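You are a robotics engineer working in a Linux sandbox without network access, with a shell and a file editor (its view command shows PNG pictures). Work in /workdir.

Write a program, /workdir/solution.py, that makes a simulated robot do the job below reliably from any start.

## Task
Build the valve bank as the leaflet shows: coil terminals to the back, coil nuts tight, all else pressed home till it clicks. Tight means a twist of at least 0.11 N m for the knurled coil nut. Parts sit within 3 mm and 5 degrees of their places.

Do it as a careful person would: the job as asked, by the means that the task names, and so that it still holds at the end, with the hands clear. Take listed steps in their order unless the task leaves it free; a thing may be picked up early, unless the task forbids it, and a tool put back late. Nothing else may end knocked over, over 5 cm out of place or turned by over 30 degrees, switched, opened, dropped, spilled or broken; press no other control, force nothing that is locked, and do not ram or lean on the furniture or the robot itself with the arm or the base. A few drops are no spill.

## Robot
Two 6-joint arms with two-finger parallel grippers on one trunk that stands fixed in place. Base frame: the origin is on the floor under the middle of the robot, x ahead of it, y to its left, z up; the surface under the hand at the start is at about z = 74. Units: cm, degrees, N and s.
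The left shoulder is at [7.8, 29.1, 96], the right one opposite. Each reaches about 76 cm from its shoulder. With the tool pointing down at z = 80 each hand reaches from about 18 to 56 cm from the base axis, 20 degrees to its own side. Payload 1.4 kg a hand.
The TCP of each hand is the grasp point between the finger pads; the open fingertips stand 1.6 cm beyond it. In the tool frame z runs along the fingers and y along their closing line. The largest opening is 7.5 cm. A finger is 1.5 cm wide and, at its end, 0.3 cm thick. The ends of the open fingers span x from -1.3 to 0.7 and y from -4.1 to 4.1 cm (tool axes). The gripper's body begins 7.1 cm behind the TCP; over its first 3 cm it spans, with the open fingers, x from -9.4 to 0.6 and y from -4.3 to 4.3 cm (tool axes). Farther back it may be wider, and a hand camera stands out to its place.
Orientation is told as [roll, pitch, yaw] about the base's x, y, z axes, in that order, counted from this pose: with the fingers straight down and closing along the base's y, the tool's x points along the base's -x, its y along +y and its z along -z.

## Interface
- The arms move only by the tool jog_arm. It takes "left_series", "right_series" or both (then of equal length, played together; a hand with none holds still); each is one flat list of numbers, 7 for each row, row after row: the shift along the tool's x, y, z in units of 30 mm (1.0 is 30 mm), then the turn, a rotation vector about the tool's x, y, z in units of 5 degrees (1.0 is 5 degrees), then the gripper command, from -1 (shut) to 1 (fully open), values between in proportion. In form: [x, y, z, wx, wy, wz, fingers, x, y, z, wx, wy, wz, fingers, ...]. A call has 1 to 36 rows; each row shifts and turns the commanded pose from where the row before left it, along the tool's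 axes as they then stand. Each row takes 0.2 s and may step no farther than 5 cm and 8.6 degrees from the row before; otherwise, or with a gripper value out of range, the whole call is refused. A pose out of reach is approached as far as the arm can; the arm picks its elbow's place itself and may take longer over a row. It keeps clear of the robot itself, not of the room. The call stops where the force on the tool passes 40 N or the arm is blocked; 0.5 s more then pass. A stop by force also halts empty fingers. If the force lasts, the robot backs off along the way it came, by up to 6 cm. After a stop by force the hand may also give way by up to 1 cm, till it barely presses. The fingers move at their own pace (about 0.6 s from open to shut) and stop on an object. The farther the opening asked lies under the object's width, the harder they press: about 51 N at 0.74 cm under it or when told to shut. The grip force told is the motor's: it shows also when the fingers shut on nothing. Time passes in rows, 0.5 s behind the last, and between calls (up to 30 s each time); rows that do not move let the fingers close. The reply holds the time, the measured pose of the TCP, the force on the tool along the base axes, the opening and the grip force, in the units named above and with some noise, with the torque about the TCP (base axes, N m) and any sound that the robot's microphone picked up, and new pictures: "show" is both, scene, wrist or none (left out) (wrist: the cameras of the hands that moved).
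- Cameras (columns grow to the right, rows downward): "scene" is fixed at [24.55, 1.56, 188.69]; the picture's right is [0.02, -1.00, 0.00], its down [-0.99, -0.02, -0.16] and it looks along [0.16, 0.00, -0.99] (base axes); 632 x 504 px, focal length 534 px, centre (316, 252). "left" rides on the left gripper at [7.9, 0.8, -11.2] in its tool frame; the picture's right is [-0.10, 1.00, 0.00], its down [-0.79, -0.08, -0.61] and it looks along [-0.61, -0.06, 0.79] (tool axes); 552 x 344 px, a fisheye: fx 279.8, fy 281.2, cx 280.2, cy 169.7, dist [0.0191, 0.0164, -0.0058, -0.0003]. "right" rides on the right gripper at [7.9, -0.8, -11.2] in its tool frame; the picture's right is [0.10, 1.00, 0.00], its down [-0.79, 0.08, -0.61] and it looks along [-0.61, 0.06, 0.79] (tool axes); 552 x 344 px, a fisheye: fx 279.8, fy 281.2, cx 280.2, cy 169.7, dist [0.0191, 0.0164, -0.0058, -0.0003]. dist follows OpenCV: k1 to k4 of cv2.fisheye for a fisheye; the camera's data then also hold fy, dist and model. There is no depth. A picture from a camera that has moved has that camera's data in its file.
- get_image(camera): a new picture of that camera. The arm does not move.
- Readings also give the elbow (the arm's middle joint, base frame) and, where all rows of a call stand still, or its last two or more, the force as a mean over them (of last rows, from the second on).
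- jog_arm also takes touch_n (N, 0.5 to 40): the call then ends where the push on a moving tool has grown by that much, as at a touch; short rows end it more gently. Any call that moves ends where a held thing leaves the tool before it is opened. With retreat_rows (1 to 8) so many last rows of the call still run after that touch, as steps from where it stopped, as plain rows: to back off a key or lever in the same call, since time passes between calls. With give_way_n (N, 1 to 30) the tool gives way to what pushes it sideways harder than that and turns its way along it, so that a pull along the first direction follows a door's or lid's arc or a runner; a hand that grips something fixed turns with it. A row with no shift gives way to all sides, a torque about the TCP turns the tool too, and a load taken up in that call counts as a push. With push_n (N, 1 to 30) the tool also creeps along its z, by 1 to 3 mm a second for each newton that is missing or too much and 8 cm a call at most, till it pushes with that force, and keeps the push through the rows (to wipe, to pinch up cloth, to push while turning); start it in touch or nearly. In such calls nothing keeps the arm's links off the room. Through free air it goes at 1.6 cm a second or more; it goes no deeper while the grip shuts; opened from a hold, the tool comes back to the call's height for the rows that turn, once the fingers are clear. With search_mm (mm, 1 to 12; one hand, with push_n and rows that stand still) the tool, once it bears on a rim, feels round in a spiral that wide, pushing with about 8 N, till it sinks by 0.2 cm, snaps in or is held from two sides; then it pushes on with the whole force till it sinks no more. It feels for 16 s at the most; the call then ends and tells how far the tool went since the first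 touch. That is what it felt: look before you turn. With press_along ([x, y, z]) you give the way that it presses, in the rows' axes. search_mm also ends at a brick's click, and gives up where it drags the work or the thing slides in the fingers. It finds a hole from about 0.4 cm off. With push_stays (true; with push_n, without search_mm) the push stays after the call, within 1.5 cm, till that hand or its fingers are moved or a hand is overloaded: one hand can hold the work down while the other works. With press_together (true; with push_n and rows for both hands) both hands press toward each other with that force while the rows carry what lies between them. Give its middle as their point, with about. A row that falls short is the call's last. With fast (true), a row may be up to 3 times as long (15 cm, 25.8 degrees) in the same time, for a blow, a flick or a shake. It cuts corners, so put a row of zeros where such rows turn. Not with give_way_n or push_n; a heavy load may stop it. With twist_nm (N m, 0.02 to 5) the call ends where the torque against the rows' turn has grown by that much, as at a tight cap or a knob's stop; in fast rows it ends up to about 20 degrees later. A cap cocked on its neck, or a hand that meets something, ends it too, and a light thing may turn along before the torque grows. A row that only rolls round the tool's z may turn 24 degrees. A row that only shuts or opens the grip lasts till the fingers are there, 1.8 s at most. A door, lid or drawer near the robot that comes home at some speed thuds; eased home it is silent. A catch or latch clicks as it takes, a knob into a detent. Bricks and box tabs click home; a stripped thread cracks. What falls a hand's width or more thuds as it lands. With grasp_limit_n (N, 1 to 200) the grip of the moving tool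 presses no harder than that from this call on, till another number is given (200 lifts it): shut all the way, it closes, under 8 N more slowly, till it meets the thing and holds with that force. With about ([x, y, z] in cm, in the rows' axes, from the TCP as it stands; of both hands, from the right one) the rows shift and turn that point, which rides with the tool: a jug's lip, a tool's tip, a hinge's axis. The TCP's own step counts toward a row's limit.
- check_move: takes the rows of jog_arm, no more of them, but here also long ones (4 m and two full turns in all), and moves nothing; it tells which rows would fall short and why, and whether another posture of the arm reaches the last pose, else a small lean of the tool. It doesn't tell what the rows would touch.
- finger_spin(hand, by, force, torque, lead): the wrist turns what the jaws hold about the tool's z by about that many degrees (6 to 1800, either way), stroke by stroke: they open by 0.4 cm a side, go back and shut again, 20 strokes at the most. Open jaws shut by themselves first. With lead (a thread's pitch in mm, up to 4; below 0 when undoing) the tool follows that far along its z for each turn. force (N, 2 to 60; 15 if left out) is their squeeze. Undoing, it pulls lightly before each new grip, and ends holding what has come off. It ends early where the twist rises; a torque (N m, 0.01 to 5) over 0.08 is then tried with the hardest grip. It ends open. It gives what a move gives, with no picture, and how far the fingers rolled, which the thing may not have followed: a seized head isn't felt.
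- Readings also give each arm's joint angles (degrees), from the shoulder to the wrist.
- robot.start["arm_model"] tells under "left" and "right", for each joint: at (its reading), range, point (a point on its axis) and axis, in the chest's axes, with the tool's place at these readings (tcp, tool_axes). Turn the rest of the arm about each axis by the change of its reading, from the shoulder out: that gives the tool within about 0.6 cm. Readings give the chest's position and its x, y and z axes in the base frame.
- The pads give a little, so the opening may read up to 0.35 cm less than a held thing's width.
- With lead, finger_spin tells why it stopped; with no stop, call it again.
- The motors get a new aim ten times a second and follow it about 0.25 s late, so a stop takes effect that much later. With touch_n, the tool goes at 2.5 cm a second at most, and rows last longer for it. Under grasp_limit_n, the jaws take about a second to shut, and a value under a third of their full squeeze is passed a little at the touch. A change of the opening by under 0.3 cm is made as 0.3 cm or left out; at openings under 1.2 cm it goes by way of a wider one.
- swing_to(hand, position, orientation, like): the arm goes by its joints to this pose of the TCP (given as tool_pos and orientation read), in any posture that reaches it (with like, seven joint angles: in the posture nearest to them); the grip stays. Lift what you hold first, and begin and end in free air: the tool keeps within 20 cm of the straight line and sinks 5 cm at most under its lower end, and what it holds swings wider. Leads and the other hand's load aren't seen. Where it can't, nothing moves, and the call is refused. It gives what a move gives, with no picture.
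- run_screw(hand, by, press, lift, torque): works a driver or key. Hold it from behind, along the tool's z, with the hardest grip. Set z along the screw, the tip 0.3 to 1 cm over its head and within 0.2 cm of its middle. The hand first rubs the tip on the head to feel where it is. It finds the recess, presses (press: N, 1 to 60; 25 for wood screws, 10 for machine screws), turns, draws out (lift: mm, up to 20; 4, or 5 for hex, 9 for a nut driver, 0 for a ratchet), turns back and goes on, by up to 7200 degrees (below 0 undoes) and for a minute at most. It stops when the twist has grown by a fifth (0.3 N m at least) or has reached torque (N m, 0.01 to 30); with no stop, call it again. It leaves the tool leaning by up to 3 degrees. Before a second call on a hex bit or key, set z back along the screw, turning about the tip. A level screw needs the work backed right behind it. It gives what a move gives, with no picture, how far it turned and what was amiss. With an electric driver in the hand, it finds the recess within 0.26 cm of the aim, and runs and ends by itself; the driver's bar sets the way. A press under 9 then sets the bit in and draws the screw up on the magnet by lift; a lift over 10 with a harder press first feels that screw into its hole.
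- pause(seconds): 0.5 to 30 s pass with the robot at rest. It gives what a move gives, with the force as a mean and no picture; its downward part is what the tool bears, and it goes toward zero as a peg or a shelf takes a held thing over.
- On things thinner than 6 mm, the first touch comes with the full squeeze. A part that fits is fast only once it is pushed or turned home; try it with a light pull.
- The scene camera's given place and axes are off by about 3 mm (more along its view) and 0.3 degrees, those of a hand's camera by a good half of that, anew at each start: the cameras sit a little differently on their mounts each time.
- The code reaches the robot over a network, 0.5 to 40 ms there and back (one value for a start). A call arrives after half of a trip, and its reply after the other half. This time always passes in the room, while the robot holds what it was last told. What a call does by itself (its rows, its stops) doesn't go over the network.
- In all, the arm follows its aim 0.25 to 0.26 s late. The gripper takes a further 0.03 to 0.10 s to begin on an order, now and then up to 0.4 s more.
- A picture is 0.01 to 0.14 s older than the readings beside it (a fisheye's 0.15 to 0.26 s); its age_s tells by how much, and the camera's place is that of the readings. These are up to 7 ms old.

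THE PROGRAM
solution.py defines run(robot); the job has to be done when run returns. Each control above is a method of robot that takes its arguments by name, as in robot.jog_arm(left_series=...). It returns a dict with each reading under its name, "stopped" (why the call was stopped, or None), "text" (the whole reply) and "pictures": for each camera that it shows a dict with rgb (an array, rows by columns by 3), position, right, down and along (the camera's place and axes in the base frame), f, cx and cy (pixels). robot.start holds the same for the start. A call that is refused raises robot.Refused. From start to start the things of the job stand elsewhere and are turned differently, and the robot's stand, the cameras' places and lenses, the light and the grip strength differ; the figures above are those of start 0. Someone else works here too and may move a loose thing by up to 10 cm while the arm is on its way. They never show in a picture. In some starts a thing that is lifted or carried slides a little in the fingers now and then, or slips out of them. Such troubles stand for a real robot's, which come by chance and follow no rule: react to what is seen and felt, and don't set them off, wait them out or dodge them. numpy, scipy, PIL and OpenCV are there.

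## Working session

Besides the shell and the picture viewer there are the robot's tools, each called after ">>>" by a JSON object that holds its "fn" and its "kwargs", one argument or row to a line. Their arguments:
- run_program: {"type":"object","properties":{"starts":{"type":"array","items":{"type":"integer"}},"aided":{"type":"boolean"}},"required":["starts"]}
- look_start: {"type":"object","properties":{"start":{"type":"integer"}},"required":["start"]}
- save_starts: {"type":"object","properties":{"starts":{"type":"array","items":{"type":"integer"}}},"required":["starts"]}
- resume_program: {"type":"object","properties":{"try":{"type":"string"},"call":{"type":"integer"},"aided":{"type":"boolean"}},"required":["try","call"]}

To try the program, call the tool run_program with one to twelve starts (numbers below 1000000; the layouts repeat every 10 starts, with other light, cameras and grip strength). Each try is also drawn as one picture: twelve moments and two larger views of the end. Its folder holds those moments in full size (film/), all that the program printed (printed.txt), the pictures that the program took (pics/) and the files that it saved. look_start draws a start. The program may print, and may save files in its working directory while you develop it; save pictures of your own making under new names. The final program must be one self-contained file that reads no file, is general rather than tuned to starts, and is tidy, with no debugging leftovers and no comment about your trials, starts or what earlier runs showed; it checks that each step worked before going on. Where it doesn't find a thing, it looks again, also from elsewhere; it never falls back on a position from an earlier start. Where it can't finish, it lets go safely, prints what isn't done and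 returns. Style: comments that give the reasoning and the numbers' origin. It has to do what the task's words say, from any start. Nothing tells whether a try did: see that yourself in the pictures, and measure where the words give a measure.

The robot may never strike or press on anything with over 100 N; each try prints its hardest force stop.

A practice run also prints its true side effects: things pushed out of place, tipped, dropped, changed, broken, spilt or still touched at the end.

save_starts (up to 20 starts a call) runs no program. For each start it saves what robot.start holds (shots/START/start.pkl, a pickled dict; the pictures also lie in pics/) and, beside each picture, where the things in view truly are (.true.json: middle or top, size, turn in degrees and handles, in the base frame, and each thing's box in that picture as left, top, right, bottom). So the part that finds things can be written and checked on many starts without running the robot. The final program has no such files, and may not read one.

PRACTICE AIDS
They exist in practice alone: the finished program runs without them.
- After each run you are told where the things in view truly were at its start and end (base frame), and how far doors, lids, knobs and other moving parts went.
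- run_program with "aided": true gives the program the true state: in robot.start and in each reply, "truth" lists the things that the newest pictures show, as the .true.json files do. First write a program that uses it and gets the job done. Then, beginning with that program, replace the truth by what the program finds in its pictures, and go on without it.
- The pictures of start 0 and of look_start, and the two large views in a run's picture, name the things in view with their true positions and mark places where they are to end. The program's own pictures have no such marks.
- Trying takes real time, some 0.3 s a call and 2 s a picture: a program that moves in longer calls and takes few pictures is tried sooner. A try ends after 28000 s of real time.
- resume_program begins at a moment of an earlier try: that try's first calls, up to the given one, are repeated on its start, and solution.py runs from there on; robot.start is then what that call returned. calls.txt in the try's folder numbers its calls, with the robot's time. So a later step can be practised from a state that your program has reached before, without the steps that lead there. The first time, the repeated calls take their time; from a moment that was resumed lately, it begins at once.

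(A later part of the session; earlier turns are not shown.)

```bash
cd /workdir; cat src/e_arm.py
```

```text
# ---------------------------------------------------------------- the arms
# Link lengths, from robot.start["arm_model"]: the shoulder is 2 cm off the first joint's axis,
# then come the upper arm, the cranked forearm, the wrist link and the TCP, 4.41 cm off the roll axis.
SHOULDER, UPPER, FORE, WRIST = 2.0, 26.4, np.array([24.5, 6.0]), 7.4
TCP = pose([[0, 0, 1], [0, 1, 0], [-1, 0, 0]], [16.63, 0, -4.41])
DOWN = pose(np.diag([-1.0, 1.0, -1.0]))             # the tool pose that reads [0, 0, 0]
JOINTS = [0, 1, 3, 4, 5, 6]                         # the third of the seven readings is a dummy
# Degrees by which each joint stops short of its aim (friction), and its droop, as the readings show them.
STICK = np.array([0.25, 1.35, 0.95, 0.75, 0.78, 0.82])
DROOP = np.array([0.0, 0.25, 0.2, 0.0, 0.0, 0.0])
# Share of that lag by which a link trails its own motor, as the hand camera shows it; of any more lag, FLEX.
GIVE, FLEX = np.array([0.50, 0.06, 0.05, 0.18, 0.25, 0.52]), 0.08
# A pulse of one row starts to move a wrist joint at this many degrees, and moves it by this share of the rest.
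PULSE_START, PULSE_GAIN = np.array([1.6, 1.25, 1.15]), np.array([0.68, 0.45, 0.45])
SPRING = np.array([80.0, 80, 80, 11, 10, 7])              # N m per radian that the aim leads, from the force readings
PARK = np.array([95.0, -5.0, 105.0, 75.0, 0.0, 0.0])   # pointing sideways, out of the scene camera's way


class Arm:
    """One arm: kinematics, moves that allow for friction, and a running estimate of its true pose.

    Joint angles are kept with the signs of the right arm and with the wrist's 90 degrees taken off.
    """

    def __init__(self, robot, side):
        self.robot, self.side = robot, side
        model, chest = robot.start["arm_model"][side], np.array(robot.start["chest position"])
        mirror = np.sign(model["axis"][0][2])
        self.signs = np.array([mirror, 1, 1, 1, -mirror, mirror])
        self.zero = np.array([0, 0, 0, 0, 90.0, 0])
        self.limits = np.sort((np.array(model["range"])[JOINTS].T - self.zero) * self.signs, axis=0)
        self.base = chest + [model["point"][0][0], model["point"][0][1], model["point"][1][2]]
        self.outward = np.sign(self.base[1])
        self.grip, self.q, self.heard, self.halted = 1.0, None, "", ""
        self.pops = []                                          # where the hand was when a push fit came out
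        self.fits = [] #DEBUG
        self.edges = np.array([-STICK, STICK]) - DROOP          # how far the aim must lead to move a joint either way
        self.pulses = np.array([PULSE_START, PULSE_START])
        # Unknowns of the true pose and their spread: 6 joint offsets, sag of three joints, GIVE's error,
        # the shoulder's place, the camera's mount, and a remainder that holds only near the last look.
        self.spread = np.r_[1.0, 1.0, 1.5, 2.0, 1.5, 3.0, [0.08, 0.15, 0.5], [0.15, 0.04, 0.04, 0.1, 0.15, 0.15],
                            [0.6] * 3, [0.15] * 3, [0.2] * 3, [0.12] * 3, [0.25] * 3]
        self.errors, self.doubt = np.zeros(len(self.spread)), np.diag(self.spread ** 2)
        self.note(robot.start)
        self.aim = self.q.copy()
        self.aim_pose = self.read.copy()
        self.mount = inverse(self.read) @ Picture(robot.start["pictures"][side]).pose

    def frames(self, q):
        """Poses of the six joints and of the TCP."""
        q = np.asarray(q, float)
        out = [shift(self.base) @ spin(EZ, q[..., 0])]
        for link, axis, angle in (((SHOULDER, 0, 0), EY, q[..., 1]), ((0, 0, UPPER), EY, q[..., 2] - 90),
                                  ((FORE[0], 0, FORE[1]), EY, q[..., 3]), ((WRIST, 0, 0), EZ, q[..., 4]),
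                                  ((0, 0, 0), EX, q[..., 5])):
            out.append(out[-1] @ pose(turn(np.multiply.outer(angle, axis)), link))
        return out + [out[-1] @ TCP]

    def forward(self, q):
        return self.frames(q)[-1]

    def silhouette(self):
        joints = np.array(self.frames(self.q))[[1, 2, 3, 4, 6], :3, 3]
        return [(LIMB, shift(p)) for a, b in zip(joints, joints[1:]) for p in np.linspace(a, b, int(norm(b - a) / 8) + 2)]

    def jacobian(self, q):
        """cm and degrees at the TCP for each degree of each joint."""
        frames = np.array(self.frames(q))
        axes = frames[np.arange(6), :3, [2, 1, 1, 1, 2, 0]]
        return np.vstack([np.radians(np.cross(axes, frames[6, :3, 3] - frames[:6, :3, 3])).T, axes.T])

    def solve(self, tool):
        """Joint angles (elbow up) for TCP poses; NaN where the arm is too short."""
        hand = tool @ inverse(TCP)
        wrist = hand[..., :3, 3] - self.base
        q1 = np.degrees(np.arctan2(wrist[..., 1], wrist[..., 0]))
        r = turn(np.multiply.outer(-q1, EZ)) @ hand[..., :3, :3]
        pitch = np.arctan2(-r[..., 2, 0], r[..., 0, 0])
        q5 = np.degrees(np.arcsin(np.clip(r[..., 1, 0], -1, 1)))
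        q6 = np.degrees(np.arctan2(-r[..., 1, 2], r[..., 1, 1]))
        out = norm(wrist[..., :2]) - SHOULDER - WRIST * np.cos(pitch)
        up = wrist[..., 2] + WRIST * np.sin(pitch)
        fore, crank = norm(FORE), np.arctan2(FORE[0], FORE[1])
        cosine = (out ** 2 + up ** 2 - UPPER ** 2 - fore ** 2) / (2 * UPPER * fore)
        bend = np.arccos(np.where(np.abs(cosine) < 1, cosine, np.nan))
        q2 = np.degrees(np.arctan2(out, up) - np.arctan2(fore * np.sin(bend), UPPER + fore * np.cos(bend)))
        q3 = np.degrees(bend - crank) + 90
        return np.stack([q1, q2, q3, np.degrees(pitch) - q2 - q3 + 90, q5, q6], axis=-1)

    def room(self, q):
        """Degrees left to the nearest joint limit; the elbow's is where it is nearly straight."""
        low = np.maximum(self.limits[0], [-125, -30, 20, -88, -70, -118])
        high = np.minimum(self.limits[1], [125, 118, 150, 88, 70, 118])
        return np.nan_to_num(np.minimum(q - low, high - q), nan=-99).min(axis=-1)

    # -- the true pose

    def bias(self, q, errors):
        """What the links' angles have beyond the readings; the sag grows with each joint's lever."""
        reach = np.radians(np.cumsum(q[..., 1:4], axis=-1))
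        lever = np.stack([9 * np.sin(reach[..., 0]) + 5 * np.sin(reach[..., 1]), 5 * np.sin(reach[..., 1]),
                          np.sin(reach[..., 2])], axis=-1)
        out = np.broadcast_to(errors[:6], q.shape).copy()
        out[..., 1:4] += (errors[6:9] + [0.06, 0.1, 0.5]) * lever
        return out

    def true_pose(self, q, lag=0.0, errors=None):
        e = self.errors if errors is None else errors
        play = np.clip(lag, -1.4 * STICK, 1.4 * STICK)
        tool = self.forward(q + self.bias(q, e) + (GIVE + e[9:15]) * play + FLEX * (lag - play))
        return pose(turn(e[27:30]) @ tool[..., :3, :3], tool[..., :3, 3] + e[15:18] + e[24:27])

    def expect(self, picture, spot):
        """Allows for the bench's frame being as far off as the scene camera's 0.3 cm and 0.3 degrees make it at a spot."""
        way = picture.pose[:3, 3] - spot
        self.doubt[15:17, 15:17] = np.eye(2) * (np.hypot(0.3, np.radians(0.3) * norm(way)) / unit(way)[2]) ** 2

    def lens(self, errors=None):
        """The camera in the tool's frame."""
        return moved(self.mount, (self.errors if errors is None else errors)[18:24])

    @property
    def tool(self):
        return self.true_pose(self.q, self.q - self.aim)

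    def joints_for(self, tool):
        """The readings at which the tool truly has this pose."""
        e = self.errors
        links = self.solve(pose(turn(-e[27:30]) @ tool[..., :3, :3], tool[..., :3, 3] - e[15:18] - e[24:27]))
        return links - self.bias(links - self.bias(links, e), e)

    def observe(self, picture, things, others, centre, slack, guess=(0, 0, 0), carried=False, least=0.35):
        """Fits things in a picture, and shares what is amiss between the arm's unknowns and their own slack.

        This is a Kalman update. It gives the fit, whose motion then leads to the things' true poses, or None.
        """
        tool = self.tool

        def seen(e):
            now = self.true_pose(self.q, self.q - self.aim, e)
            motion = picture.pose @ inverse(now @ self.lens(e)) @ (now @ inverse(tool) if carried else np.eye(4))
            return gap(shift(centre), motion @ shift(centre))

        picture.pose = tool @ self.lens()
        slope = np.array([seen(self.errors + 1e-3 * d) for d in np.eye(len(self.errors))]).T / 1e-3
        doubt = slope @ self.doubt @ slope.T + slack
        reach = np.clip(2.5 * np.sqrt(np.trace(doubt[:3, :3])) * picture.focal[0] / norm(centre - picture.pose[:3, 3]), 5, 44)
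        size = max(solid.radius for solid, _ in things)
        fit, ray = None, unit(centre - picture.pose[:3, 3])
        # Distance shows only as size, so a poor fit is tried again from nearer and from farther.
        for depth in (0, -0.9, 0.9):
            if fit is None or fit.share < 0.55:
                again = Fit(picture, things, others, centre, doubt, 7 if np.any(guess) else reach, np.clip(size, 2, 5), guess + depth * ray)
                fit = again if fit is None or again.share > fit.share + 0.08 else fit
        log('      obs',len(things),round(size,1),'reach',round(reach),'share',round(fit.share,2),fit.count,getattr(fit,'step',None)); self.fits.append(fit) #DEBUG
        if fit.share < least or fit.count < 20:
            return None
        gain = self.doubt @ slope.T @ np.linalg.inv(doubt)
        self.errors = self.errors + gain @ fit.step
        self.doubt = self.doubt - gain @ (doubt - np.linalg.inv(np.linalg.inv(doubt) + fit.weight)) @ gain.T
        before, picture.pose = picture.pose, self.tool @ self.lens()
        fit.motion = picture.pose @ inverse(before) @ fit.motion
        return fit

    def note(self, reply):
        """Takes in a reply's readings."""
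        self.reply, side = reply, self.side
        self.width = reply[side + "_grip_width"]
        sounds = " ".join(line for line in reply["text"].splitlines() if line.startswith("heard"))
        self.heard += sounds
        self.pops += [reply[side + "_tool_pos"]] * ("pop" in sounds)
        if extra(reply) and self.q is not None: log('   !!',extra(reply)) #DEBUG
        rotation = Rotation.from_euler("xyz", reply[side + "_orientation"], degrees=True).as_matrix()
        self.read = pose(rotation, reply[side + "_tool_pos"]) @ DOWN
        q = (np.array(reply[side + "_joint angles"])[JOINTS] - self.zero) * self.signs
        # The joints are told to 0.1 degree only; the pose, told to 0.1 mm, refines them.
        slope, trust = self.jacobian(q), np.diag([9.0, 9, 9, 1, 1, 1])
        q = q + np.linalg.solve(slope.T @ trust @ slope + np.eye(6), slope.T @ trust @ gap(self.forward(q), self.read))
        if self.q is not None:
            # The remainder fades over some 20 degrees of joint travel.
            keep = np.ones(len(self.errors))
            keep[24:] = np.exp(-norm(q - self.q) / 20)
            self.errors = self.errors * keep
            self.doubt = self.doubt * np.outer(keep, keep) + np.diag(self.spread ** 2 * (1 - keep ** 2))
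        self.q = q

    # -- moving

    def send(self, aims, grip=None, rest=0, **options):
        """Plays joint aims as rows, then rest rows that stand still."""
        self.grip = self.grip if grip is None else grip
        rows, poses = [], [self.aim_pose]
        for tool in list(self.forward(np.array(aims))) if len(aims) else []:
            step = inverse(poses[-1]) @ tool
            rows.append(np.r_[step[:3, 3] / 3, turn_of(step) / 5, self.grip])
            poses.append(tool)
        rows += [np.r_[np.zeros(6), self.grip]] * rest
        poses += poses[-1:] * rest
        for first in range(0, len(rows), 36):
            series = [round(float(v), 5) for row in rows[first:first + 36] for v in row]
            self.note(self.robot.jog_arm(**{self.side + "_series": series}, **options))
            text = self.reply["text"]
            self.halted = self.reply["stopped"] or ("short" if "commanded pose is now" in text or "out of reach" in text else "")
            if self.halted or "push_n" in options:
                return self.reset_aim()
            self.aim_pose = poses[min(first + 36, len(rows))]
            self.aim = self.solve(self.aim_pose)

    def reset_aim(self):
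        """Sets the commanded pose anew, by a swing to where the tool already is.

        A stop or a push leaves that pose unknown, and over some hundred rows it drifts by millimetres.
        """
        aim = self.forward(self.slack())
        angles = Rotation.from_matrix((aim @ DOWN)[:3, :3]).as_euler("xyz", degrees=True)
        try:
            self.note(self.robot.swing_to(hand=self.side, position=aim[:3, 3].tolist(), orientation=angles.tolist(),
                                          like=self.reply[self.side + "_joint angles"]))
        except self.robot.Refused:
            log('   REFUSED swing') #DEBUG
            aim = self.read if self.halted else self.aim_pose
        self.aim_pose, self.aim = aim, self.solve(aim)

    def follow(self, path, speed=4.0, push=0.0, **options):
        """Runs through joint postures, leading each joint by its friction. speed is in cm a row, push in N downward."""
        aims, q, lead = [], self.q, np.clip(self.aim - self.q, *self.edges)
        for goal in path:
            probe = self.forward(np.linspace(q, goal, 7))
            length = 6 * max(norm(np.diff(probe[:, :3, 3], axis=0)).max() / speed,
                             norm(turn_of(inverse(probe[:-1]) @ probe[1:])).max() / min(2 * speed, 7.0))
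            count = max(1, int(np.ceil(length)))
            # A joint that hardly has to move is left as it is.
            lead = np.where(np.abs(goal - q) > 0.1, self.lead(goal - q), lead)
            aims += list(np.linspace(q, goal, count + 1)[1:] + lead + self.springs(goal, -push * EZ, np.zeros(3)))
            q, way = goal, goal - q
        self.send(self.paced(aims), **options)
        if not self.halted and not push:
            # The lag scatters from move to move, so the rule follows it only slowly.
            self.edges += 0.12 * (self.aim - self.q - self.edges) * np.array([way < -0.3, way > 0.3])
            self.edges = np.clip(self.edges, *np.array([[-2 * STICK, 0.3 * STICK], [-0.3 * STICK, 2 * STICK]]) - DROOP)

    def lead(self, way):
        return np.where(way > 0, self.edges[1], self.edges[0])

    def paced(self, aims):
        """The aims within the joints' ranges and split into steps that a row may take."""
        out = [self.aim]
        for aim in np.clip(aims, np.maximum(self.limits[0] + 0.5, [-180, -90, 16, -90, -90, -180]), self.limits[1] - 0.5):
            step = gap(*self.forward(np.array([out[-1], aim])))
            count = int(max(norm(step[:3]) / 4.7, norm(step[3:]) / 8.1)) + 1
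            out += list(np.linspace(out[-1], aim, count + 1)[1:])
        return out[1:]

    def line(self, goal, step=1.0):
        """Joint postures along the straight line to a true TCP pose."""
        start = self.true_pose(self.q)
        way = gap(start, goal)
        count = int(max(norm(way[:3]) / step, norm(way[3:]) / (8 * step))) + 1
        path = self.joints_for(np.array([moved(start, way * k / count) for k in range(1, count + 1)]))
        if self.room(path).min() < -3:
            raise Snag("out of reach")
        return path

    def slope_at(self, point, q=None):
        """As jacobian, for a point that rides with the tool."""
        q = self.q if q is None else q
        slope = self.jacobian(q)
        slope[:3] += np.radians(np.cross(slope[3:].T, self.true_pose(q)[:3, :3] @ point)).T
        return slope

    def springs(self, q, force, point):
        """The lag at which the motors push a point that rides with the tool with a force (N along the base's axes)."""
        return np.degrees(force @ np.degrees(self.slope_at(point, q)[:3]) / 100 / SPRING) if force.any() else np.zeros(6)

    def slack(self):
        """The aim midway between the friction's edges, at which the aim's own scatter stirs no joint."""
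        return self.q + self.edges.mean(axis=0)

    def over(self, goal, point, height):
        """The pose from which the shoulder alone swings a point of the tool down by height cm to the goal."""
        q = self.joints_for(goal)
        if self.room(q) < -3:
            raise Snag("out of reach")
        return self.true_pose(q + np.eye(6)[1] * height / self.slope_at(point, q)[2, 1])

    def raised(self, tool, height):
        """The pose straight above, as the shoulder and the wrist's pitch reach it while the elbow stays as it is."""
        q = self.joints_for(tool)
        if self.room(q) < -3:
            raise Snag("out of reach")
        for _ in range(4):
            q[[1, 3]] += np.linalg.lstsq(self.jacobian(q)[:3, [1, 3]], height / 4 * EZ, rcond=None)[0]
        return self.true_pose(q)

    def poise(self, goal, point, height, level, within, twist):
        """Stops height cm (give or take level) above a goal, where the shoulder alone swings a point onto its place.

        The big joints stick and jump by millimetres, so the last of the miss is taken out with pulses of the wrist.
        twist is the turn about the vertical, in degrees, that does no harm. Tells whether the hand had to move.
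        """
        over = self.over(goal, point, max(height, 0.5))
        trust, runs = np.diag(np.array([within, within, np.inf, 2.0, 2.0, twist]) ** -2.0), 0
        boost = 0.0
        for k in range(12):
            slope = self.slope_at(point)
            miss = gap(self.true_pose(self.q) @ shift(point), goal @ shift(point))
            high, arc = -miss[2] - height, slope[:, 1] / slope[2, 1]
            miss, wrist = miss - arc * miss[2], slope[:, 3:] - np.outer(arc, slope[2, 3:])
            log('      poise',high+height,miss,self.aim-self.q) #DEBUG
            aside = norm(miss[:2]) > within * (1 + k // 4 / 3) or abs(miss[5]) > twist
            if runs < 3 and (abs(high) > 2.5 or norm(miss[:2]) > 0.8 or norm(miss[3:5]) > 3 + runs):
                runs += 1
                self.follow(self.line(over), 1.0, rest=3)
            elif high < -level or high > level and not aside:
                # Short swings tend to fall short by 1 to 3 mm.
                boost = np.clip(boost * (boost * high > 0) + 0.1 * np.sign(high), -0.5, 0.5)
                self.lower(high + boost, point)
                self.relax()
            elif aside:
                self.pulse(np.linalg.solve(wrist.T @ trust @ wrist + 0.3 * np.eye(3), wrist.T @ trust @ miss))
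            else:
                break
            if self.halted:
                raise Snag("the arm was stopped")
        return k > 0

    def pulse(self, step):
        """Moves the wrist joints a little by a brief kick of their aims, and learns how hard a kick each needs."""
        step = np.clip(step, -1.3, 1.3) * (np.abs(step) > 0.06)
        way, before = ((step > 0).astype(int), np.arange(3)), self.q
        kick = np.sign(step) * self.pulses[way] + step / PULSE_GAIN
        self.send(self.paced([self.slack() + np.r_[0, 0, 0, kick], self.slack() + np.r_[0, 0, 0, step]]))
        short = np.sign(step) * (step - (self.q - before)[3:])
        self.pulses[way] = np.clip(self.pulses[way] + 0.55 * short, 0.7, 3.2)
        log('      pulse',step,self.q-before,self.pulses.ravel()) #DEBUG

    def lower(self, depth, point):
        """Swings down by the shoulder alone; what the tool meets stops it softly, at about 3 N for each cm too many."""
        step = depth / -self.slope_at(point)[2, 1]
        aims = np.tile(self.slack(), (int(abs(depth) / 0.6) + 2, 1))
        aims[:, 1] = self.q[1] + self.lead(step)[1] + np.linspace(0, step, len(aims))
        b=self.q #DEBUG
        self.send(self.paced(aims), rest=1)
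        log('      lower',depth,step,self.q-b,self.edges[:,1]) #DEBUG

    def relax(self):
        """Takes all push off, so that nothing jumps when the hand lets go; a loaded arm springs back in stages."""
        for _ in range(3):
            before = self.q
            self.send(self.paced([self.slack()]))
            if np.abs(self.q - before).max() < 0.3:
                break

    def pressing(self, force, point):
        """The aim that pushes a point that rides with the tool down with so many N."""
        lag = self.springs(self.q, -force * EZ, point)
        return self.q + lag + np.where(np.abs(lag) > 0.2, self.lead(lag), 0)

    def press(self, point, forces):
        """Pushes down harder step by step, till something clicks home or the arm can give no more."""
        for force in forces:
            if self.clicked() or self.width < 0.3 and self.thing:
                break
            aim = self.pressing(force, point)
            self.send(self.paced([aim]), rest=1)
            log('      press',force,carry(self.tool,point),self.reply[self.side+'_ft_force'],self.width,self.heard,self.halted) #DEBUG
            # A stem binds if the push is a little aslant; swaying it round by 3 N finds the straight one.
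            if force >= 20 and not self.clicked() and not self.halted:
                self.send(self.paced(np.vstack([aim + self.springs(self.q, 3 * spin(EZ, ROUND[::2])[:, :3, 0], point), aim])), rest=1)
                log('      press',force+100,carry(self.tool,point),self.reply[self.side+'_ft_force'],self.width,self.heard,self.halted) #DEBUG
            if self.halted:
                break

    def clicked(self):
        return "snap" in self.heard or "click" in self.heard

    def open(self, width):
        self.send([], grip=min(width / 3.75 - 1, 1.0), rest=3)

    def shut(self, force=200):
        self.send([], grip=-1.0, rest=3, grasp_limit_n=force)

    def look(self):
        """A picture at rest, with the best estimate of the camera's pose."""
        self.reset_aim()
        self.send([], rest=1, show="wrist")
        pictures = self.reply["pictures"] or self.robot.get_image(camera=self.side)["pictures"]
        # Even at rest, the play in the joints lets the remainder drift a little from look to look.
        self.doubt[24:, 24:] += np.diag((0.15 * self.spread[24:]) ** 2)
        picture = Picture(pictures[self.side], self.tool @ self.lens())
        self.fits=[]; REC.append(dict(tag=TAG[0],t=self.reply['time'],side=self.side,held=getattr(self,'held',None),pic=small(pictures[self.side]),pose=picture.pose,tool=self.tool,q=self.q,aim=self.aim,width=self.width,truth=self.reply.get('truth'),fits=self.fits,errors=self.errors)); log('    look',len(REC)-1,TAG[0],self.reply['time']) #DEBUG
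        return picture
```

```bash
cd /workdir; cat src/g_plan.py; cat dev/rec.py; cat dev/ed.py; cat dev/mk.sh dev/final.sh dev/lg.sh
```

```text
# ---------------------------------------------------------------- grips
# Spots on a finger's inner face (tool x, z) that may meet a part, and a price for lying near the edge.
PADS = [(0.2, 1.25, 2.5), (-0.1, 1.1, 1.2), (-0.37, 1.14, 1.5), (-0.35, 0.9, 1.2), (-0.15, 0.6, 0.4), (-0.5, 0.1, 0.0)]
ROUND = np.arange(0.0, 360, 15)


class Grips:
    """The ways to hold a kind of part, as poses of the tool in the part's frame.

    Each family is a closing axis, a width, the points to grip, a price, and whether the part can be fitted so held.
    """

    def __init__(self, *families):
        rows = []
        for axis, width, points, price, fits in families:
            across = unit(np.cross(axis, EZ if abs(axis[2]) < 0.5 else EY))
            for sign, point, (x, z, edge) in itertools.product((1, -1), points, PADS):
                frame = pose(np.column_stack([across, sign * axis, np.cross(across, sign * axis)]), point)
                rows += [(tool, point, width, price + edge, fits) for tool in frame @ spin(EY, np.arange(0.0, 360, 10)) @ shift(-x, 0, -z)]
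        self.tools, self.points, self.widths, self.prices, self.fits = map(np.array, zip(*rows))


def stem_grips(width, heights, length):
    return Grips((EY, width, [(0, 0, z) for z in heights], 0, True), (EZ, length, [(0, 0, length / 2)], 7, False))


VALVE_GRIPS = Grips((EY, 2.2, [(-0.2, 0, 1.8)], 0, True), (EY, 2.2, [(-2.4, 0, 2.0), (2.4, 0, 2.0)], 5, False),
                    (EZ, BODY, [(-1.3, 0, 1.4)], 0, False), (EZ, BODY, [(-2.7, y, 1.4) for y in both(0.3)], 4, False),
                    (EX, 0.78, [(TUBE, 0, 4.3), (TUBE, 0, 5.0)], 1, False),
                    *[(axis, 0.78, [(TUBE, 0, 4.6)], 5, False) for axis in unit(np.array([(1, 1, 0), (1, -1, 0)]))])
GRIPS = {PLATE: Grips((EY, 2.2, [(0, 0, 1.1)], 0, True), (EY, 2.2, [(-2.4, 0, 1.1), (2.4, 0, 1.1)], 5, False),
                      (EZ, 1.78, [(x, 0, 0.9) for x in (-2.4, 0, 2.4)], 2, False)),
         COIL_KIND: Grips((EY, 2.14, [(0, 0, 1.6)], 0, True), (EZ, 2.52, [(0, 0, 1.3)], 2, False)),
         NUT_KIND: Grips((EY, 2.05, [(0, 0, 0.65), (0, 0, 0.85)], 0, True), (EZ, NUT, [(0, 0, 0.6)], 2, False)),
         STOPPER: stem_grips(1.27, [2.05], 2.8), SILENCER: stem_grips(1.78, [3.1], 5.04),
         NIPPLE: stem_grips(1.74, [2.45], 5.02), GAUGE: Grips((EY, 3.9, [(0, 0, 3.25)], 0, True)),
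         **dict.fromkeys(VALVES, VALVE_GRIPS)}


def hand_points():
    """Points round the fingers' rims (x, z, thickness), and on the gripper's body, its motor and the camera."""
    corners = np.array([(0.63, -5.1, 2.3), (0.63, -1.1, 0.67), (0.58, 1.6, 0.3), (-0.8, 1.6, 0.3),
                        (-2.52, -1.1, 0.67), (-4.87, -5.1, 2.3)])
    rim = np.vstack([np.linspace(a, b, int(norm(b - a) / 0.65) + 1, endpoint=False) for a, b in zip(corners, corners[1:])])

    def block(*spans):
        grid = np.stack(np.meshgrid(*[np.linspace(a, b, int((b - a) / 2.3) + 2) for a, b in spans]), axis=-1).reshape(-1, 3)
        return grid[np.isclose(grid[:, :, None], spans).any(axis=(1, 2))]

    camera = carry(shift(7.9, 0, -11.2) @ spin(EY, -37.7), block(both(1.15), both(2.4), (-2.4, 0.7)))
    return rim, np.vstack([block((-9.4, 0.8), both(4.6), (-10, -7.0)), block((-6, 0.6), both(4.3), (-7.0, -5.1)),
                           block((-8.6, -0.2), both(4.2), (-21, -12)), block((2, 6.5), both(1.5), (-13, -11)), camera])


FINGER_RIM, HAND_BODY = hand_points()
SHUT_BODY = HAND_BODY * np.where((HAND_BODY[:, 2:] > -7) * EY, 2.4 / 4.3, 1)     # with the fingers' roots drawn in
WRIST_MOTOR = carry(spin(EZ, ROUND[::3]), [(3.0, 0, 9.0)])[:, 0]      # its end, in the fifth joint's frame


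def finger_points(tools, widths, gaps, swept=True):
    """Points of both fingers, opened by a gap a side; if swept, also where they pass as they shut."""
    x, z, thick = FINGER_RIM.T
    gaps = np.broadcast_to(gaps, widths.shape)[:, None]
    inner = 0 * thick + (0.1 if swept else gaps) + 0 * gaps
    y = widths[:, None] / 2 + np.hstack([inner, (inner + gaps + thick) / 2, gaps + thick])
    y = np.hstack([y, -y])
    return carry(tools, np.stack([np.tile(x, 6) + 0 * y, y, np.tile(z, 6) + 0 * y], axis=-1))


def lowest_tip(tools):
    """Height of the fingers' lowest corner, for level closing lines."""
    return carry(tools, [(0.58, 0, 1.6), (-0.8, 0, 1.6)])[..., 2].min(axis=-1)


def headroom(heights, points):
    return (points[..., 2] - heights[cells(points)]).min(axis=-1)


class Space:
    """Prices for tool poses among some things; the hand comes and goes vertically, so a height map serves.

    lift is how far above each pose the arm has to reach as well.
    """

    def __init__(self, things, support, lift=0.0):
        heights, self.lift = height_map(things), shift(0, 0, lift)
        # What is no higher than the part's support may be touched; the rest needs a margin from above too.
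        self.near = [(widened(heights + 0.6 * m * (heights > support + 0.1), m), price) for m, price in ((0.2, 0), (0.4, 3), (0.8, 1))]
        self.far = [(widened(heights, m) + 0.8 * m, price) for m, price in ((0.8, 0), (1.4, 3), (2.4, 0.7))]

    def price(self, arm, tools, widths, gaps):
        q = arm.joints_for(np.array([tools, self.lift @ tools]))
        room, elbow = arm.room(q).min(axis=0), q[..., 2].min(axis=0)
        # Best are a slight lean toward the camera, which then sees the part well, and joints far from their ends.
        lean = np.degrees(np.arcsin(np.clip(-tools[:, 2, 0], -1, 1)))
        out = np.maximum(1 - room / 15, 0) ** 2 * 4 + ((lean - 10) / 30) ** 2
        # A nearly straight elbow magnifies the friction in the force reading, and under 40 degrees leaves less than 1 cm.
        out = np.where((room > 1) & (elbow > 28), out + np.maximum(60 - elbow, 0) ** 2 / 220 + 0.7 * np.maximum(40 - elbow, 0), np.inf)
        live = np.flatnonzero(out < np.inf)
        for some in np.array_split(live, len(live) // 3000 + 1) if len(live) else []:
            body = np.hstack([carry(tools[some], HAND_BODY if widths.any() else SHUT_BODY), carry(arm.frames(q[0, some])[4], WRIST_MOTOR)])
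            for maps, points in ((self.near, finger_points(tools[some], widths[some], gaps[some])), (self.far, body)):
                where = cells(points)
                for heights, price in maps:
                    out[some] += np.where((points[..., 2] < heights[where]).any(axis=1), price or np.inf, 0)
        return out


def underside(kind, place):
    return carry(place, kind.solid.points)[:, 2].min()


@functools.lru_cache(None)
def usable(kind, up):
    """The grips that come from above, close about level and miss the part, when this way of its frame is up.

    Each comes with a price, which is high if the fingers pass within 0.8 cm over the part.
    """
    grips, up, out = GRIPS[kind], unit(np.array(up, float)), []
    slant = np.abs(grips.tools[:, :3, 1] @ up)
    for g in np.flatnonzero((grips.tools[:, :3, 2] @ up < -0.3) & (slant < (0.3 if kind.round else 0.1))):
        points = np.vstack([finger_points(grips.tools[[g]], grips.widths[[g]], 0.25, False)[0], carry(grips.tools[g], HAND_BODY)])
        points = points[norm(np.cross(points - kind.solid.middle, up)) < kind.solid.radius]
        air = kind.solid.cast(points + 30 * up, np.tile(-up, (len(points), 1)))[0].min() - 30 if len(points) else np.inf
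        if air > 0.3:
            out.append((g, 8 * (air < 0.8)))
    return out


class Options:
    """Every way for either arm to hold a part at any of some poses, with its price.

    skews lean the hand a little more, and tilt and turn it off the part's faces; the shutting fingers then right the part.
    """

    def __init__(self, arms, space, kind, places, gaps=(0.7,), skews=((0, 0, 0),)):
        grips, low, rows = GRIPS[kind], underside(kind, places[0]), []
        pairs = [(k, *way) for k, place in enumerate(places) for way in usable(kind, tuple(place[2, :3].round(2)))]
        k, g, tight = np.array(pairs, int).reshape(-1, 3).T
        square, centre = places[k] @ grips.tools[g], carry(places[k], grips.points[g, None])[:, 0]
        for lean, tilt, yaw in skews:
            about = pose(turn(tilt * unit(np.cross(square[:, :3, 1], EZ)) + yaw * EZ) @ turn(-lean * square[:, :3, 1]), centre)
            tools = about @ shift(-centre) @ square
            some = np.flatnonzero(lowest_tip(tools) > low - 0.02)
            for (a, arm), gap_ in itertools.product(enumerate(arms), gaps):
                wide = np.full(len(some), gap_ + 0.02 * (abs(tilt) + abs(yaw)))
                price = space.price(arm, tools[some], grips.widths[g[some]], wide)
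                price += 3 * (gap_ < 0.5) + 0.25 * (abs(tilt) + abs(yaw)) + 8 * np.abs(square[some, 2, 1]) + tight[some]
                rows += [(a, k[i], g[i], w, p, tools[i], bool(tilt or yaw)) for i, w, p in zip(some, wide, price) if p < np.inf]
        columns = list(zip(*rows)) or [()] * 7
        self.arm, self.place, self.grip = [np.array(c, int) for c in columns[:3]]
        self.gap, self.price, self.tool, self.skewed = [np.array(c) for c in columns[3:]]
        self.places, self.space, self.size = places, space, (len(arms), len(grips.tools))

    def widest(self, arm, option, width):
        """The gap a side that leaves most room for error at no more risk; on its way down the hand drifts by up to 0.6 cm."""
        gaps = np.array([1.4, 1.05, self.gap[option]])
        return gaps[self.space.price(arm, self.tool[[option] * 3], np.full(3, width), gaps).argmin()]

    def by_grip(self, extra=0.0):
        """The lowest price for each arm and grip."""
        out = np.full(self.size, np.inf)
        np.minimum.at(out, (self.arm, self.grip), self.price + extra)
        return out

    def best(self, arm, grip, extra=0.0):
        return np.argmin(np.where((self.arm == arm) & (self.grip == grip), self.price + extra, np.inf))


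def alike(kind, place):
    """The poses that a round part cannot be told apart in."""
    return place @ spin(EZ, ROUND if kind.round else ROUND[:1])


def swept(prices, count):
    """The worst price met from each of the ROUND places on through so many more, clockwise."""
    return np.max([np.roll(prices, k, axis=-1) for k in range(count + 1)], axis=0)


def pick_options(arms, others, thing, skewed=False):
    skews = list(itertools.product((0, 2.5, 5), (0, 13, -13), (0, 18, -18))) if skewed else [(0, 0, 0)]
    space = Space(others, underside(thing.kind, thing.pose))
    return Options(arms, space, thing.kind, alike(thing.kind, thing.pose), (0.7, 0.35), skews)


def pick_price(arms, others, thing, skewed=False):
    picks = pick_options(arms, others, thing, skewed)
    return (picks.price + GRIPS[thing.kind].prices[picks.grip]).min(initial=np.inf)


class Plan:
    """The cheapest chain of grips from the bench to a part's seat, setting it down on the way where need be."""

    STEP = 14.0         # the price of one more setting down and picking up

    def __init__(self, bench, arms, thing, step):
        self.bench, self.arms, self.thing = bench, arms, thing
        self.others, self.grips = bench.things(thing), GRIPS[thing.kind]
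        seats = alike(thing.kind, step.start)
        ends = Options(arms, Space(self.others, step.support, step.lift), thing.kind, seats, (0.6, 0.35))
        table = np.full(ends.size + (len(seats),), np.inf)
        # Fingertips that reach nearly down to the seat would take the push off the part.
        low = 8 * np.maximum(step.support + 0.5 - lowest_tip(ends.tool.reshape(-1, 4, 4)), 0)
        np.minimum.at(table, (ends.arm, ends.grip, ends.place), ends.price + low)
        self.finish = swept(table, step.run).min(axis=-1) + np.where(self.grips.fits, 0, np.inf)
        self.rests, self.stops, self.onward, self.put = [], None, None, np.full(self.finish.shape, np.inf)

    def add_stops(self):
        """Prices setting the part down, at any free spot, yaw and way up, by what it then takes to finish."""
        kind, now = self.thing.kind, self.thing.pose
        rest = kind.rest_of(now)
        self.put[:] = np.inf
        self.rests = rests = sorted({0, rest}) if rest < kind.usual else range(len(kind.rests))
        places, states, risks = [], [], []
        for spot, k in itertools.product(self.bench.free_spots(self.thing, 10 if len(rests) < 3 else 5), rests):
            same = kind.round and abs(kind.rests[k][2, 2]) > 0.99
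            states += list(len(places) + np.arange(len(ROUND)) * (not same))
            places += list(shift(spot) @ spin(EZ, ROUND) @ kind.rests[k])
            risks += [0.04 * norm(spot - now[:3, 3]) + 8 * (k >= kind.usual)] * len(ROUND)
        stops = self.stops = Options(self.arms, Space(self.others, TABLE), kind, np.array(places))
        state, risk = np.array(states)[stops.place], np.array(risks)[stops.place]
        for _ in range(4):
            value = np.full(len(places), np.inf)
            rest_of_way = np.minimum(self.finish, self.put)[stops.arm, stops.grip]
            np.minimum.at(value, state, stops.price + self.grips.prices[stops.grip] + rest_of_way)
            self.onward = value[state] + risk + self.STEP
            self.put = stops.by_grip(self.onward)

    def choose(self, favour, aside, limit):
        """How to pick the part up where it lies now: the options, the best one's index, and whether it goes home.

        With aside it is to be set down in any case. Gives None where no hand can take it for the limit's price.
        """
        for stage in range(aside, 3):
            if stage == 1 and self.thing.kind.rest_of(self.thing.pose) not in self.rests:
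                self.add_stops()
            if stage != 1 or aside:
                picks = pick_options(self.arms, self.others, self.thing, skewed=stage == 2)
            if not len(picks.price):
                continue
            home = np.where(picks.skewed | aside, np.inf, self.finish[picks.arm, picks.grip])
            total = picks.price + self.grips.prices[picks.grip] + np.minimum(home, self.put[picks.arm, picks.grip])
            total[picks.price > limit] = np.inf
            best = np.argmin(total + favour(picks))
            if total[best] < self.STEP + 2 if stage == 0 else picks.price[best] < 9 and total[best] < np.inf:
                break
        if not len(picks.price) or total[best] == np.inf:
            return None
        self.total=total[best] #DEBUG
        return picks, best, home[best] <= self.put[picks.arm[best], picks.grip[best]]

import pickle, time, os, sys
np.set_printoptions(precision=2,suppress=True,linewidth=200)
REC=[]; LAGS=[]
TAG=['']
LOGF=[None]
def log(*a):
    if LOGF[0] is None: LOGF[0]=open('log.txt','w',buffering=1)
    print(*[round(float(x),2) if isinstance(x,(float,np.floating)) else x for x in a],file=LOGF[0])
def say(*a,quiet=True):
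    log(*a)
    if not quiet: print(*[round(float(x),2) if isinstance(x,(float,np.floating)) else x for x in a])
def small(p): return {**p,'rgb':cv2.imencode('.jpg',p['rgb'],[1,97,cv2.IMWRITE_JPEG_SAMPLING_FACTOR,cv2.IMWRITE_JPEG_SAMPLING_FACTOR_444])[1].tobytes()}
def dump():
    pickle.dump([{**r,'fits':[dict(pixels=f.edges.pixels.astype('f4'),matched=f.matched.astype('f2'),share=f.share) for f in r.get('fits',[]) if hasattr(f,'edges')]} for r in REC],open('rec.pkl','wb'))
    pickle.dump(LAGS,open('lags.pkl','wb'))
def extra(reply):
    return [l for l in reply['text'].split('\n') if not l.startswith(('time','left_','right_','chest','left j','right j','stops so far'))]
def truths(reply,near,r=2.5):
    T=reply.get('truth'); T=T['things'] if isinstance(T,dict) else T
    return [(x['name'],x['centre'],x['yaw'],x['tilt']) for x in T or [] if norm(np.array(x['centre'])-near)<r]
T0=time.time()


def SKIP(step): return time.time()-T0>4500
def sub(f,a,b):
    f='/workdir/src/'+f+'.py'
    s=open(f).read(); assert s.count(a)==1,(f,a[:60],s.count(a)); open(f,'w').write(s.replace(a,b))
def between(f,a,b,new):
    f='/workdir/src/'+f+'.py'
    s=open(f).read(); i=s.index(a); j=s.index(b,i) if b else len(s); open(f,'w').write(s[:i]+new+s[j:])
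#!/bin/bash
cd /workdir; cat src/*.py dev/rec.py "$@" > solution.py; python3 -m py_compile solution.py
#!/bin/bash
# final.sh [out]: the program without its debugging lines
cd /workdir; cat src/*.py | grep -v '#DEBUG$' > ${1:-solution.py}; python3 -m py_compile ${1:-solution.py}; python3 dev/undef.py ${1:-solution.py}
#!/bin/bash
# lg.sh RUN 'from' 'to' [grep -v pattern]
sed -n "/===== $2/,/===== ${3:-zzz}/p" /workdir/runs/$1/log.txt | grep -v "${4:-poise\|pulse\|obs \|held \|look \|found \|fitted\|press [0-9]}" | sed 's/; the commanded pose is now the measured one//; s/  */ /g' | cut -c1-${W:-190}
```

```bash
cd /workdir; cat dev/p1.py; ls runs | tail -40 | tr '\n' ' '; python3 dev/p1.py stopper 033_ 034_ | cut -c1-220
```

```text
# per insertion of a kind: last pick, held changes, entry, first press, result
import sys,glob,re
word=sys.argv[1]
for run in sys.argv[2:]:
  for d in sorted(glob.glob('/workdir/runs/'+run+'*')):
    L=[re.sub(r'  +',' ',l.rstrip()) for l in open(d+'/log.txt')]
    picks=[];out=None;ins=False
    for l in L:
        if l.startswith(' pick '+word):
            m=re.search(r' ([LR]) \[(.*?)\] lean (\S+) yaw (\S+)',l); picks.append(m)
        elif l.startswith(' grasp '+word) and picks:
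            m=picks[-1]; xy=lambda m:[float(v) for v in m[2].split()[:2]]
            same=[p for p in picks if sum((a-b)**2 for a,b in zip(xy(p),xy(m)))<4]
            out=f"{d.split('/')[-1][:3]}_{d.split('start')[1]:3} {m[1]}{float(m[3]):4.0f} yaw{float(m[4]):5.0f} seen-moved {[round(a-b,2) for a,b in zip(xy(m),xy(same[0]))]}"; picks=[]; last=None; ins=False; first=True
        elif out and l.startswith(' look'):
            if ins and last: out+=' h'+last
            last=None; ins='insert' in l
            if 'put' in l: out=None
        elif out and l.startswith(' held'):
            v=[float(x) for x in re.search(r'\[(.*)\]',l)[1].split()]; last=f'{v[2]:.2f}' if abs(v[2])>0.12 else None
        elif out and l.startswith(' search'): out+=' S'
        elif out and l.startswith(' pressed'):
            v=[float(x) for x in re.search(r'\[(.*)\]',l)[1].split()]
            out+=f" | {'click' if 'True True' in l else 'in' if 'True False' in l else 'x'} {v[:3]}"
            if 'True' in l: print(out); out=None
        elif out and l.startswith('SNAG'): print(out,'SNAG'); out=None
025_start4 025_start7 025_start8 026_start1 026_start7 026_start8 026_start9 027_start4 027_start5 027_start6 027_start8 028_start0 028_start1 028_start7 028_start8 029_start10 029_start11 029_start12 029_start13 029_start16 029_start17 029_start18 029_start19 032_start12 033_start13 033_start16 033_start23 033_start28 033_start34 033_start35 033_start48 033_start49 034_start10 034_start12 034_start13 034_start16 034_start17 034_start28 034_start34 034_start49 034_10  L  50 yaw  -91 seen-moved [0.03, -0.25] h-0.63 | click [0.07, -0.15, -0.57]
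034_10  R  40 yaw  -59 seen-moved [0.1, 0.01] | click [-0.11, 0.29, -0.05]
034_12  R  50 yaw   90 seen-moved [-0.15, 0.15] | click [-0.1, -0.1, 0.61]
034_12  R  50 yaw   74 seen-moved [0.38, -0.25] h-0.79 | in [-0.4, -0.03, 0.18]
034_12  R  10 yaw   91 seen-moved [0.98, -0.64] SNAG
034_12  L  25 yaw  -88 seen-moved [0.02, 0.27] SNAG
034_12  R  10 yaw    2 seen-moved [-1.53, -0.62] SNAG
034_12  R -40 yaw  -92 seen-moved [1.31, 0.04] SNAG
034_12  R  30 yaw    0 seen-moved [-0.95, 1.22] SNAG
034_12  R  10 yaw    1 seen-moved [1.17, -0.37] SNAG
034_13  L  50 yaw  -90 seen-moved [0.06, -0.01] h-0.63 | in [-0.14, 0.16, 0.31]
034_13  R  50 yaw  -58 seen-moved [-0.08, -0.32] h-0.64 h0.62 | click [-0.1, 0.05, 0.28]
034_16  R  50 yaw  -61 seen-moved [0.27, -0.03] | click [0.22, 0.03, -0.35]
034_16  R  50 yaw  106 seen-moved [0.11, 0.17] h-0.58 | in [-0.38, 0.06, 0.12]
034_17  R  50 yaw  -33 seen-moved [0.52, 0.22] h-0.73 | in [-0.45, -0.29, -0.05]
034_17  R  50 yaw   92 seen-moved [0.62, -0.02] h-1.03 | in [-0.62, -0.36, 0.02]
034_17  R  50 yaw  -45 seen-moved [0.25, -0.18] h-0.74 | in [-0.45, -0.11, 0.17]
034_17  R  50 yaw  -44 seen-moved [0.2, -0.27] h-0.81 | in [-0.43, -0.15, 0.04]
034_17  R  40 yaw   25 seen-moved [0.08, 0.03] h-0.42 | click [0.02, 0.5, -0.46]
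034_17  R  40 yaw  -13 seen-moved [0.11, -0.03] | click [0.11, 0.13, -0.2]
034_28  R  40 yaw  -22 seen-moved [-0.03, -0.34] h0.50 S | x [0.23, -0.13, 1.62] h-0.88 h-0.30 h0.54 | click [-0.07, -0.2, 0.47]
034_28  R  40 yaw   -9 seen-moved [0.09, -0.38] | click [-0.05, 0.1, 0.27]
034_34  R  50 yaw   60 seen-moved [1.08, -0.57] h-0.62 | in [-0.27, -0.09, 0.29]
034_34  L  50 yaw  -75 seen-moved [-0.14, -0.53] h0.42 | in [-0.03, -0.07, 0.45]
034_49  R  50 yaw  -43 seen-moved [0.32, 0.12] h0.38 | click [0.14, 0.21, 0.28]
034_49  R  50 yaw   91 seen-moved [-0.1, -0.02] h-0.63 h0.65 | click [0.21, -0.03, 0.09]
```

```bash
cd /workdir; for k in nipple gauge silencer; do echo "== $k"; python3 dev/p1.py $k 029_ 032_ 034_ | sed 's/seen-moved/sm/; s/yaw//' | cut -c1-330; done
```

```text
== nipple
029_10  R -30   -47 sm [-0.14, 0.23] | in [-0.54, -0.1, 0.16]
029_11  R -30   104 sm [-0.12, 0.04] | in [0.03, 0.14, 0.25]
029_12  R -30   122 sm [0.01, -0.01] | in [0.05, 0.13, 0.23]
029_13  R -30    89 sm [0.13, 0.07] h-0.14 | in [-0.04, 0.04, 0.16]
029_16  R -30   120 sm [0.15, -0.2] | click [0.03, 0.19, 0.0]
029_17  R -30    -9 sm [-0.11, -0.18] | in [-0.16, 0.01, 0.22]
029_18  R -30   105 sm [0.08, -0.13] | click [0.07, -0.14, 0.39]
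029_19  R -30    91 sm [-0.01, -0.07] | in [-0.07, 0.18, 0.2]
== gauge
029_10  R -30   -38 sm [1.37, 0.27] | click [-0.07, -0.07, -0.03]
029_11  L  30   -53 sm [0.09, 0.01] | click [0.05, -0.0, -0.1]
029_12  L  35  -105 sm [0.12, 0.0] | click [0.19, -0.13, 0.15]
029_13  R  40     9 sm [-0.02, 0.25] | click [0.01, -0.02, -0.04]
029_17  R  20    -7 sm [0.0, -0.02] | click [-0.21, 0.21, -0.17]
029_18  R  20    -7 sm [-0.08, -0.15] | click [-0.0, 0.07, 0.36]
029_19  R  20   -36 sm [-0.1, -0.18] | click [0.03, 0.08, 0.03]
== silencer
029_10  R -30    90 sm [0.11, -0.13] | in [0.28, -0.12, 0.22]
029_10  R -30   104 sm [-0.11, 0.05] h0.15 h-0.18 | click [0.04, 0.02, 0.11]
029_11  R -30   -71 sm [-0.2, -0.06] | click [0.25, 0.2, 0.14]
029_11  R -30    90 sm [0.06, -0.2] | click [0.17, 0.26, 0.26]
029_12  R -30  -104 sm [-0.04, 0.07] | in [0.35, 0.2, 0.15]
029_12  R -30   -88 sm [0.04, 0.02] h0.17 h-0.18 | click [0.11, 0.18, 0.38]
029_13  R -30    90 sm [0.26, -0.17] h0.17 | in [0.26, 0.17, 0.39]
029_13  R -30    92 sm [0.08, 0.06] | click [-0.02, 0.32, 0.26]
029_16  R -30   121 sm [0.22, -0.58] | click [0.29, -0.15, 0.14]
029_16  R  30   -70 sm [0.05, 0.04] S | click [0.08, -0.06, -0.01]
029_17  R -30  -111 sm [-0.12, 0.02] | click [0.26, 0.14, -0.06]
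029_17  R  40    34 sm [-0.34, -0.1] h-0.68 | click [0.3, -0.12, -0.08]
029_18  R -30   104 sm [0.22, -0.06] h0.16 | click [0.47, -0.21, 0.53]
029_18  R -30   105 sm [0.15, 0.1] | click [-0.02, 0.3, 0.35]
029_19  R -30   120 sm [-0.57, -0.53] S | click [0.26, 0.14, 0.01]
029_19  R -30    90 sm [0.29, -0.22] | click [-0.08, -0.18, -0.02]Traceback (most recent call last):
  File "/workdir/dev/p1.py", line 6, in <module>
    L=[re.sub(r'  +',' ',l.rstrip()) for l in open(d+'/log.txt')]
                                              ~~~~^^^^^^^^^^^^^^
FileNotFoundError: [Errno 2] No such file or directory: '/workdir/runs/032_start12/log.txt'
Traceback (most recent call last):
  File "/workdir/dev/p1.py", line 6, in <module>
    L=[re.sub(r'  +',' ',l.rstrip()) for l in open(d+'/log.txt')]
                                              ~~~~^^^^^^^^^^^^^^
FileNotFoundError: [Errno 2] No such file or directory: '/workdir/runs/032_start12/log.txt'
Traceback (most recent call last):
  File "/workdir/dev/p1.py", line 6, in <module>
    L=[re.sub(r'  +',' ',l.rstrip()) for l in open(d+'/log.txt')]
                                              ~~~~^^^^^^^^^^^^^^
FileNotFoundError: [Errno 2] No such file or directory: '/workdir/runs/032_start12/log.txt'
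```

```bash
cd /workdir; for k in nipple gauge silencer; do echo "== $k"; python3 dev/p1.py $k 034_ | sed 's/seen-moved/sm/; s/yaw//' | cut -c1-330; done; cat dev/p4.py
```

```text
== nipple
034_10  R -30   -48 sm [-0.11, 0.22] | in [-0.23, -0.01, 0.08]
034_12  R  35     7 sm [-0.3, 0.06] SNAG
034_12  R -30   135 sm [0.0, 0.03] SNAG
034_12  R -30   144 sm [0.05, 0.01] | in [0.06, 0.13, 0.13]
034_13  R -30    60 sm [-0.04, -0.13] | in [0.04, 0.1, 0.19]
034_16  R -30   120 sm [0.08, -0.1] S | x [0.08, 0.01, 1.42] h0.14 h-0.13 h0.16 S | x [-0.05, 0.01, 1.33] h0.16 S | x [0.28, -0.05, 1.41] h-0.23 h0.14 S | x [-0.09, -0.07, 1.48] S | x [0.37, -0.22, 1.32] SNAG
034_16  R -30   121 sm [0.07, -0.13] | click [-0.06, 0.33, -0.03]
034_17  R -30    -8 sm [-0.09, -0.12] S | x [-0.0, 0.07, 1.47] S | x [-0.16, -0.02, 1.49] S | x [-0.01, 0.06, 1.3] S | in [-1.28, -0.86, 0.69]
034_17  R  40     2 sm [0.33, -0.06] SNAG
034_17  R  40     4 sm [0.26, -0.03] | click [-0.05, 0.62, 0.24]
034_28  R -30    90 sm [0.08, -0.09] | click [0.11, -0.31, 0.3]
034_34  R -30    89 sm [0.32, -0.23] h-0.14 | click [-0.37, 0.13, 0.12]
034_49  R -30    90 sm [-0.39, -0.03] | click [0.11, 0.3, 0.09]
== gauge
034_10  L  40   -64 sm [0.02, -0.35] | click [-0.22, -0.22, -0.03]
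034_12  L  35   -93 sm [0.07, 0.01] | click [0.21, -0.08, 0.1]
034_13  R  40    18 sm [-0.07, 0.13] | click [-0.06, 0.1, -0.02]
034_16  R -19    38 sm [1.13, -0.44] S | x [0.08, 0.18, 1.5] S | x [-0.09, 0.15, 1.48] S | x [0.12, -0.05, 1.37] S | x [-0.2, 0.07, 1.42] SNAG
034_16  L  -5     5 sm [0.15, -0.29] | click [0.13, -0.11, 0.36]
034_17  R  20    -1 sm [0.02, -0.02] | click [-0.21, 0.24, -0.13]
034_28  R  20    -4 sm [-0.07, 0.03] | click [-0.04, 0.1, 0.33]
034_34  R  40     5 sm [0.04, -0.14] | click [-0.26, 0.38, -0.12]
034_49  R  20   -65 sm [-0.06, -0.24] | click [0.02, 0.21, -0.03]
== silencer
034_10  R -30    90 sm [-0.05, -0.05] | click [0.42, -0.02, 0.16]
034_10  R -30    90 sm [-0.03, -0.11] | click [0.26, 0.19, 0.09]
034_12  R -30  -106 sm [0.4, -0.07] | click [0.47, 0.16, 0.41]
034_12  R -30   -88 sm [-0.03, 0.11] h0.15 h-0.17 | click [-0.02, 0.02, 0.32]
034_13  R -30    90 sm [0.24, -0.03] | click [0.31, -0.15, 0.13]
034_13  R  50    58 sm [-0.16, -0.02] | click [0.01, -0.06, 0.36]
034_16  R  50   -63 sm [-0.19, -0.16] | click [0.24, -0.13, 0.25]
034_16  R  30   -70 sm [0.04, 0.1] | click [0.28, -0.06, 0.0]
034_17  R  40    33 sm [-0.35, -0.1] h-0.64 S | x [0.15, 0.16, 1.42] | click [0.19, -0.23, 0.01]
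034_17  R -30  -111 sm [-0.16, -0.08] h0.15 | click [0.03, -0.24, 0.1]
034_28  R -30    90 sm [0.06, 0.07] | in [0.14, 0.03, -0.25]
034_28  R -30    90 sm [0.18, -0.09] | click [-0.21, 0.19, 0.22]
034_34  R -30    90 sm [0.06, 0.05] | click [0.09, 0.09, 0.05]
034_34  R  29   -51 sm [0.01, 0.1] h-0.18 S | click [0.08, 0.16, -0.03]
034_49  R -30    76 sm [-0.65, 0.09] S | x [-0.06, 0.12, 1.42] S | x [-0.13, 0.01, 1.38] | click [0.26, 0.17, 0.09]
034_49  R -30    75 sm [0.12, -0.09] h0.19 | click [0.01, 0.11, 0.24]
# true vs believed pose of a held part at insert looks (relative to its seat)
import sys,pickle,glob,numpy as np
sys.path.insert(0,'/workdir'); import solution as S
np.set_printoptions(precision=2,suppress=True)
run,tag,tw=sys.argv[1:4]; d='/workdir/runs/'+run
R=pickle.load(open(d+'/rec.pkl','rb')); M=pickle.load(open(d+'/map.pkl','rb'))[0][1]
st=[s for s in S.leaflet_steps() if s.name==tag][0]; st.locate(M)
def T(r):
    t=r.get('truth'); return (t['things'] if isinstance(t,dict) else t) or []
for i,r in enumerate(R):
    if r['tag']=='insert '+tag:
        x=[x for x in T(r) if tw in x['name'] and x['centre'][2]>77.5]
        v=[x for x in T(r) if 'blue bank' in x['name']]
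        held=R[i+1]['held'] if R[i+1]['tag']==r['tag'] else r['held']
        b=S.carry(r['tool']@held,st.kind.solid.middle)-S.carry(st.seat,st.kind.solid.middle)
        print(i,'believed',b,'tilt',S.turn_of(r['tool']@held@S.inverse(st.seat))[:2]*0+(r['tool']@held)[:2,2]*57.3,'true',[(y['centre'],y['tilt']) for y in x],'blue',[y['centre'] for y in v],'lean',round(np.degrees(np.arcsin(-r['tool'][2,0]))),'yaw',round(np.degrees(np.arctan2(-r['tool'][0,1],r['tool'][1,1]))))
```

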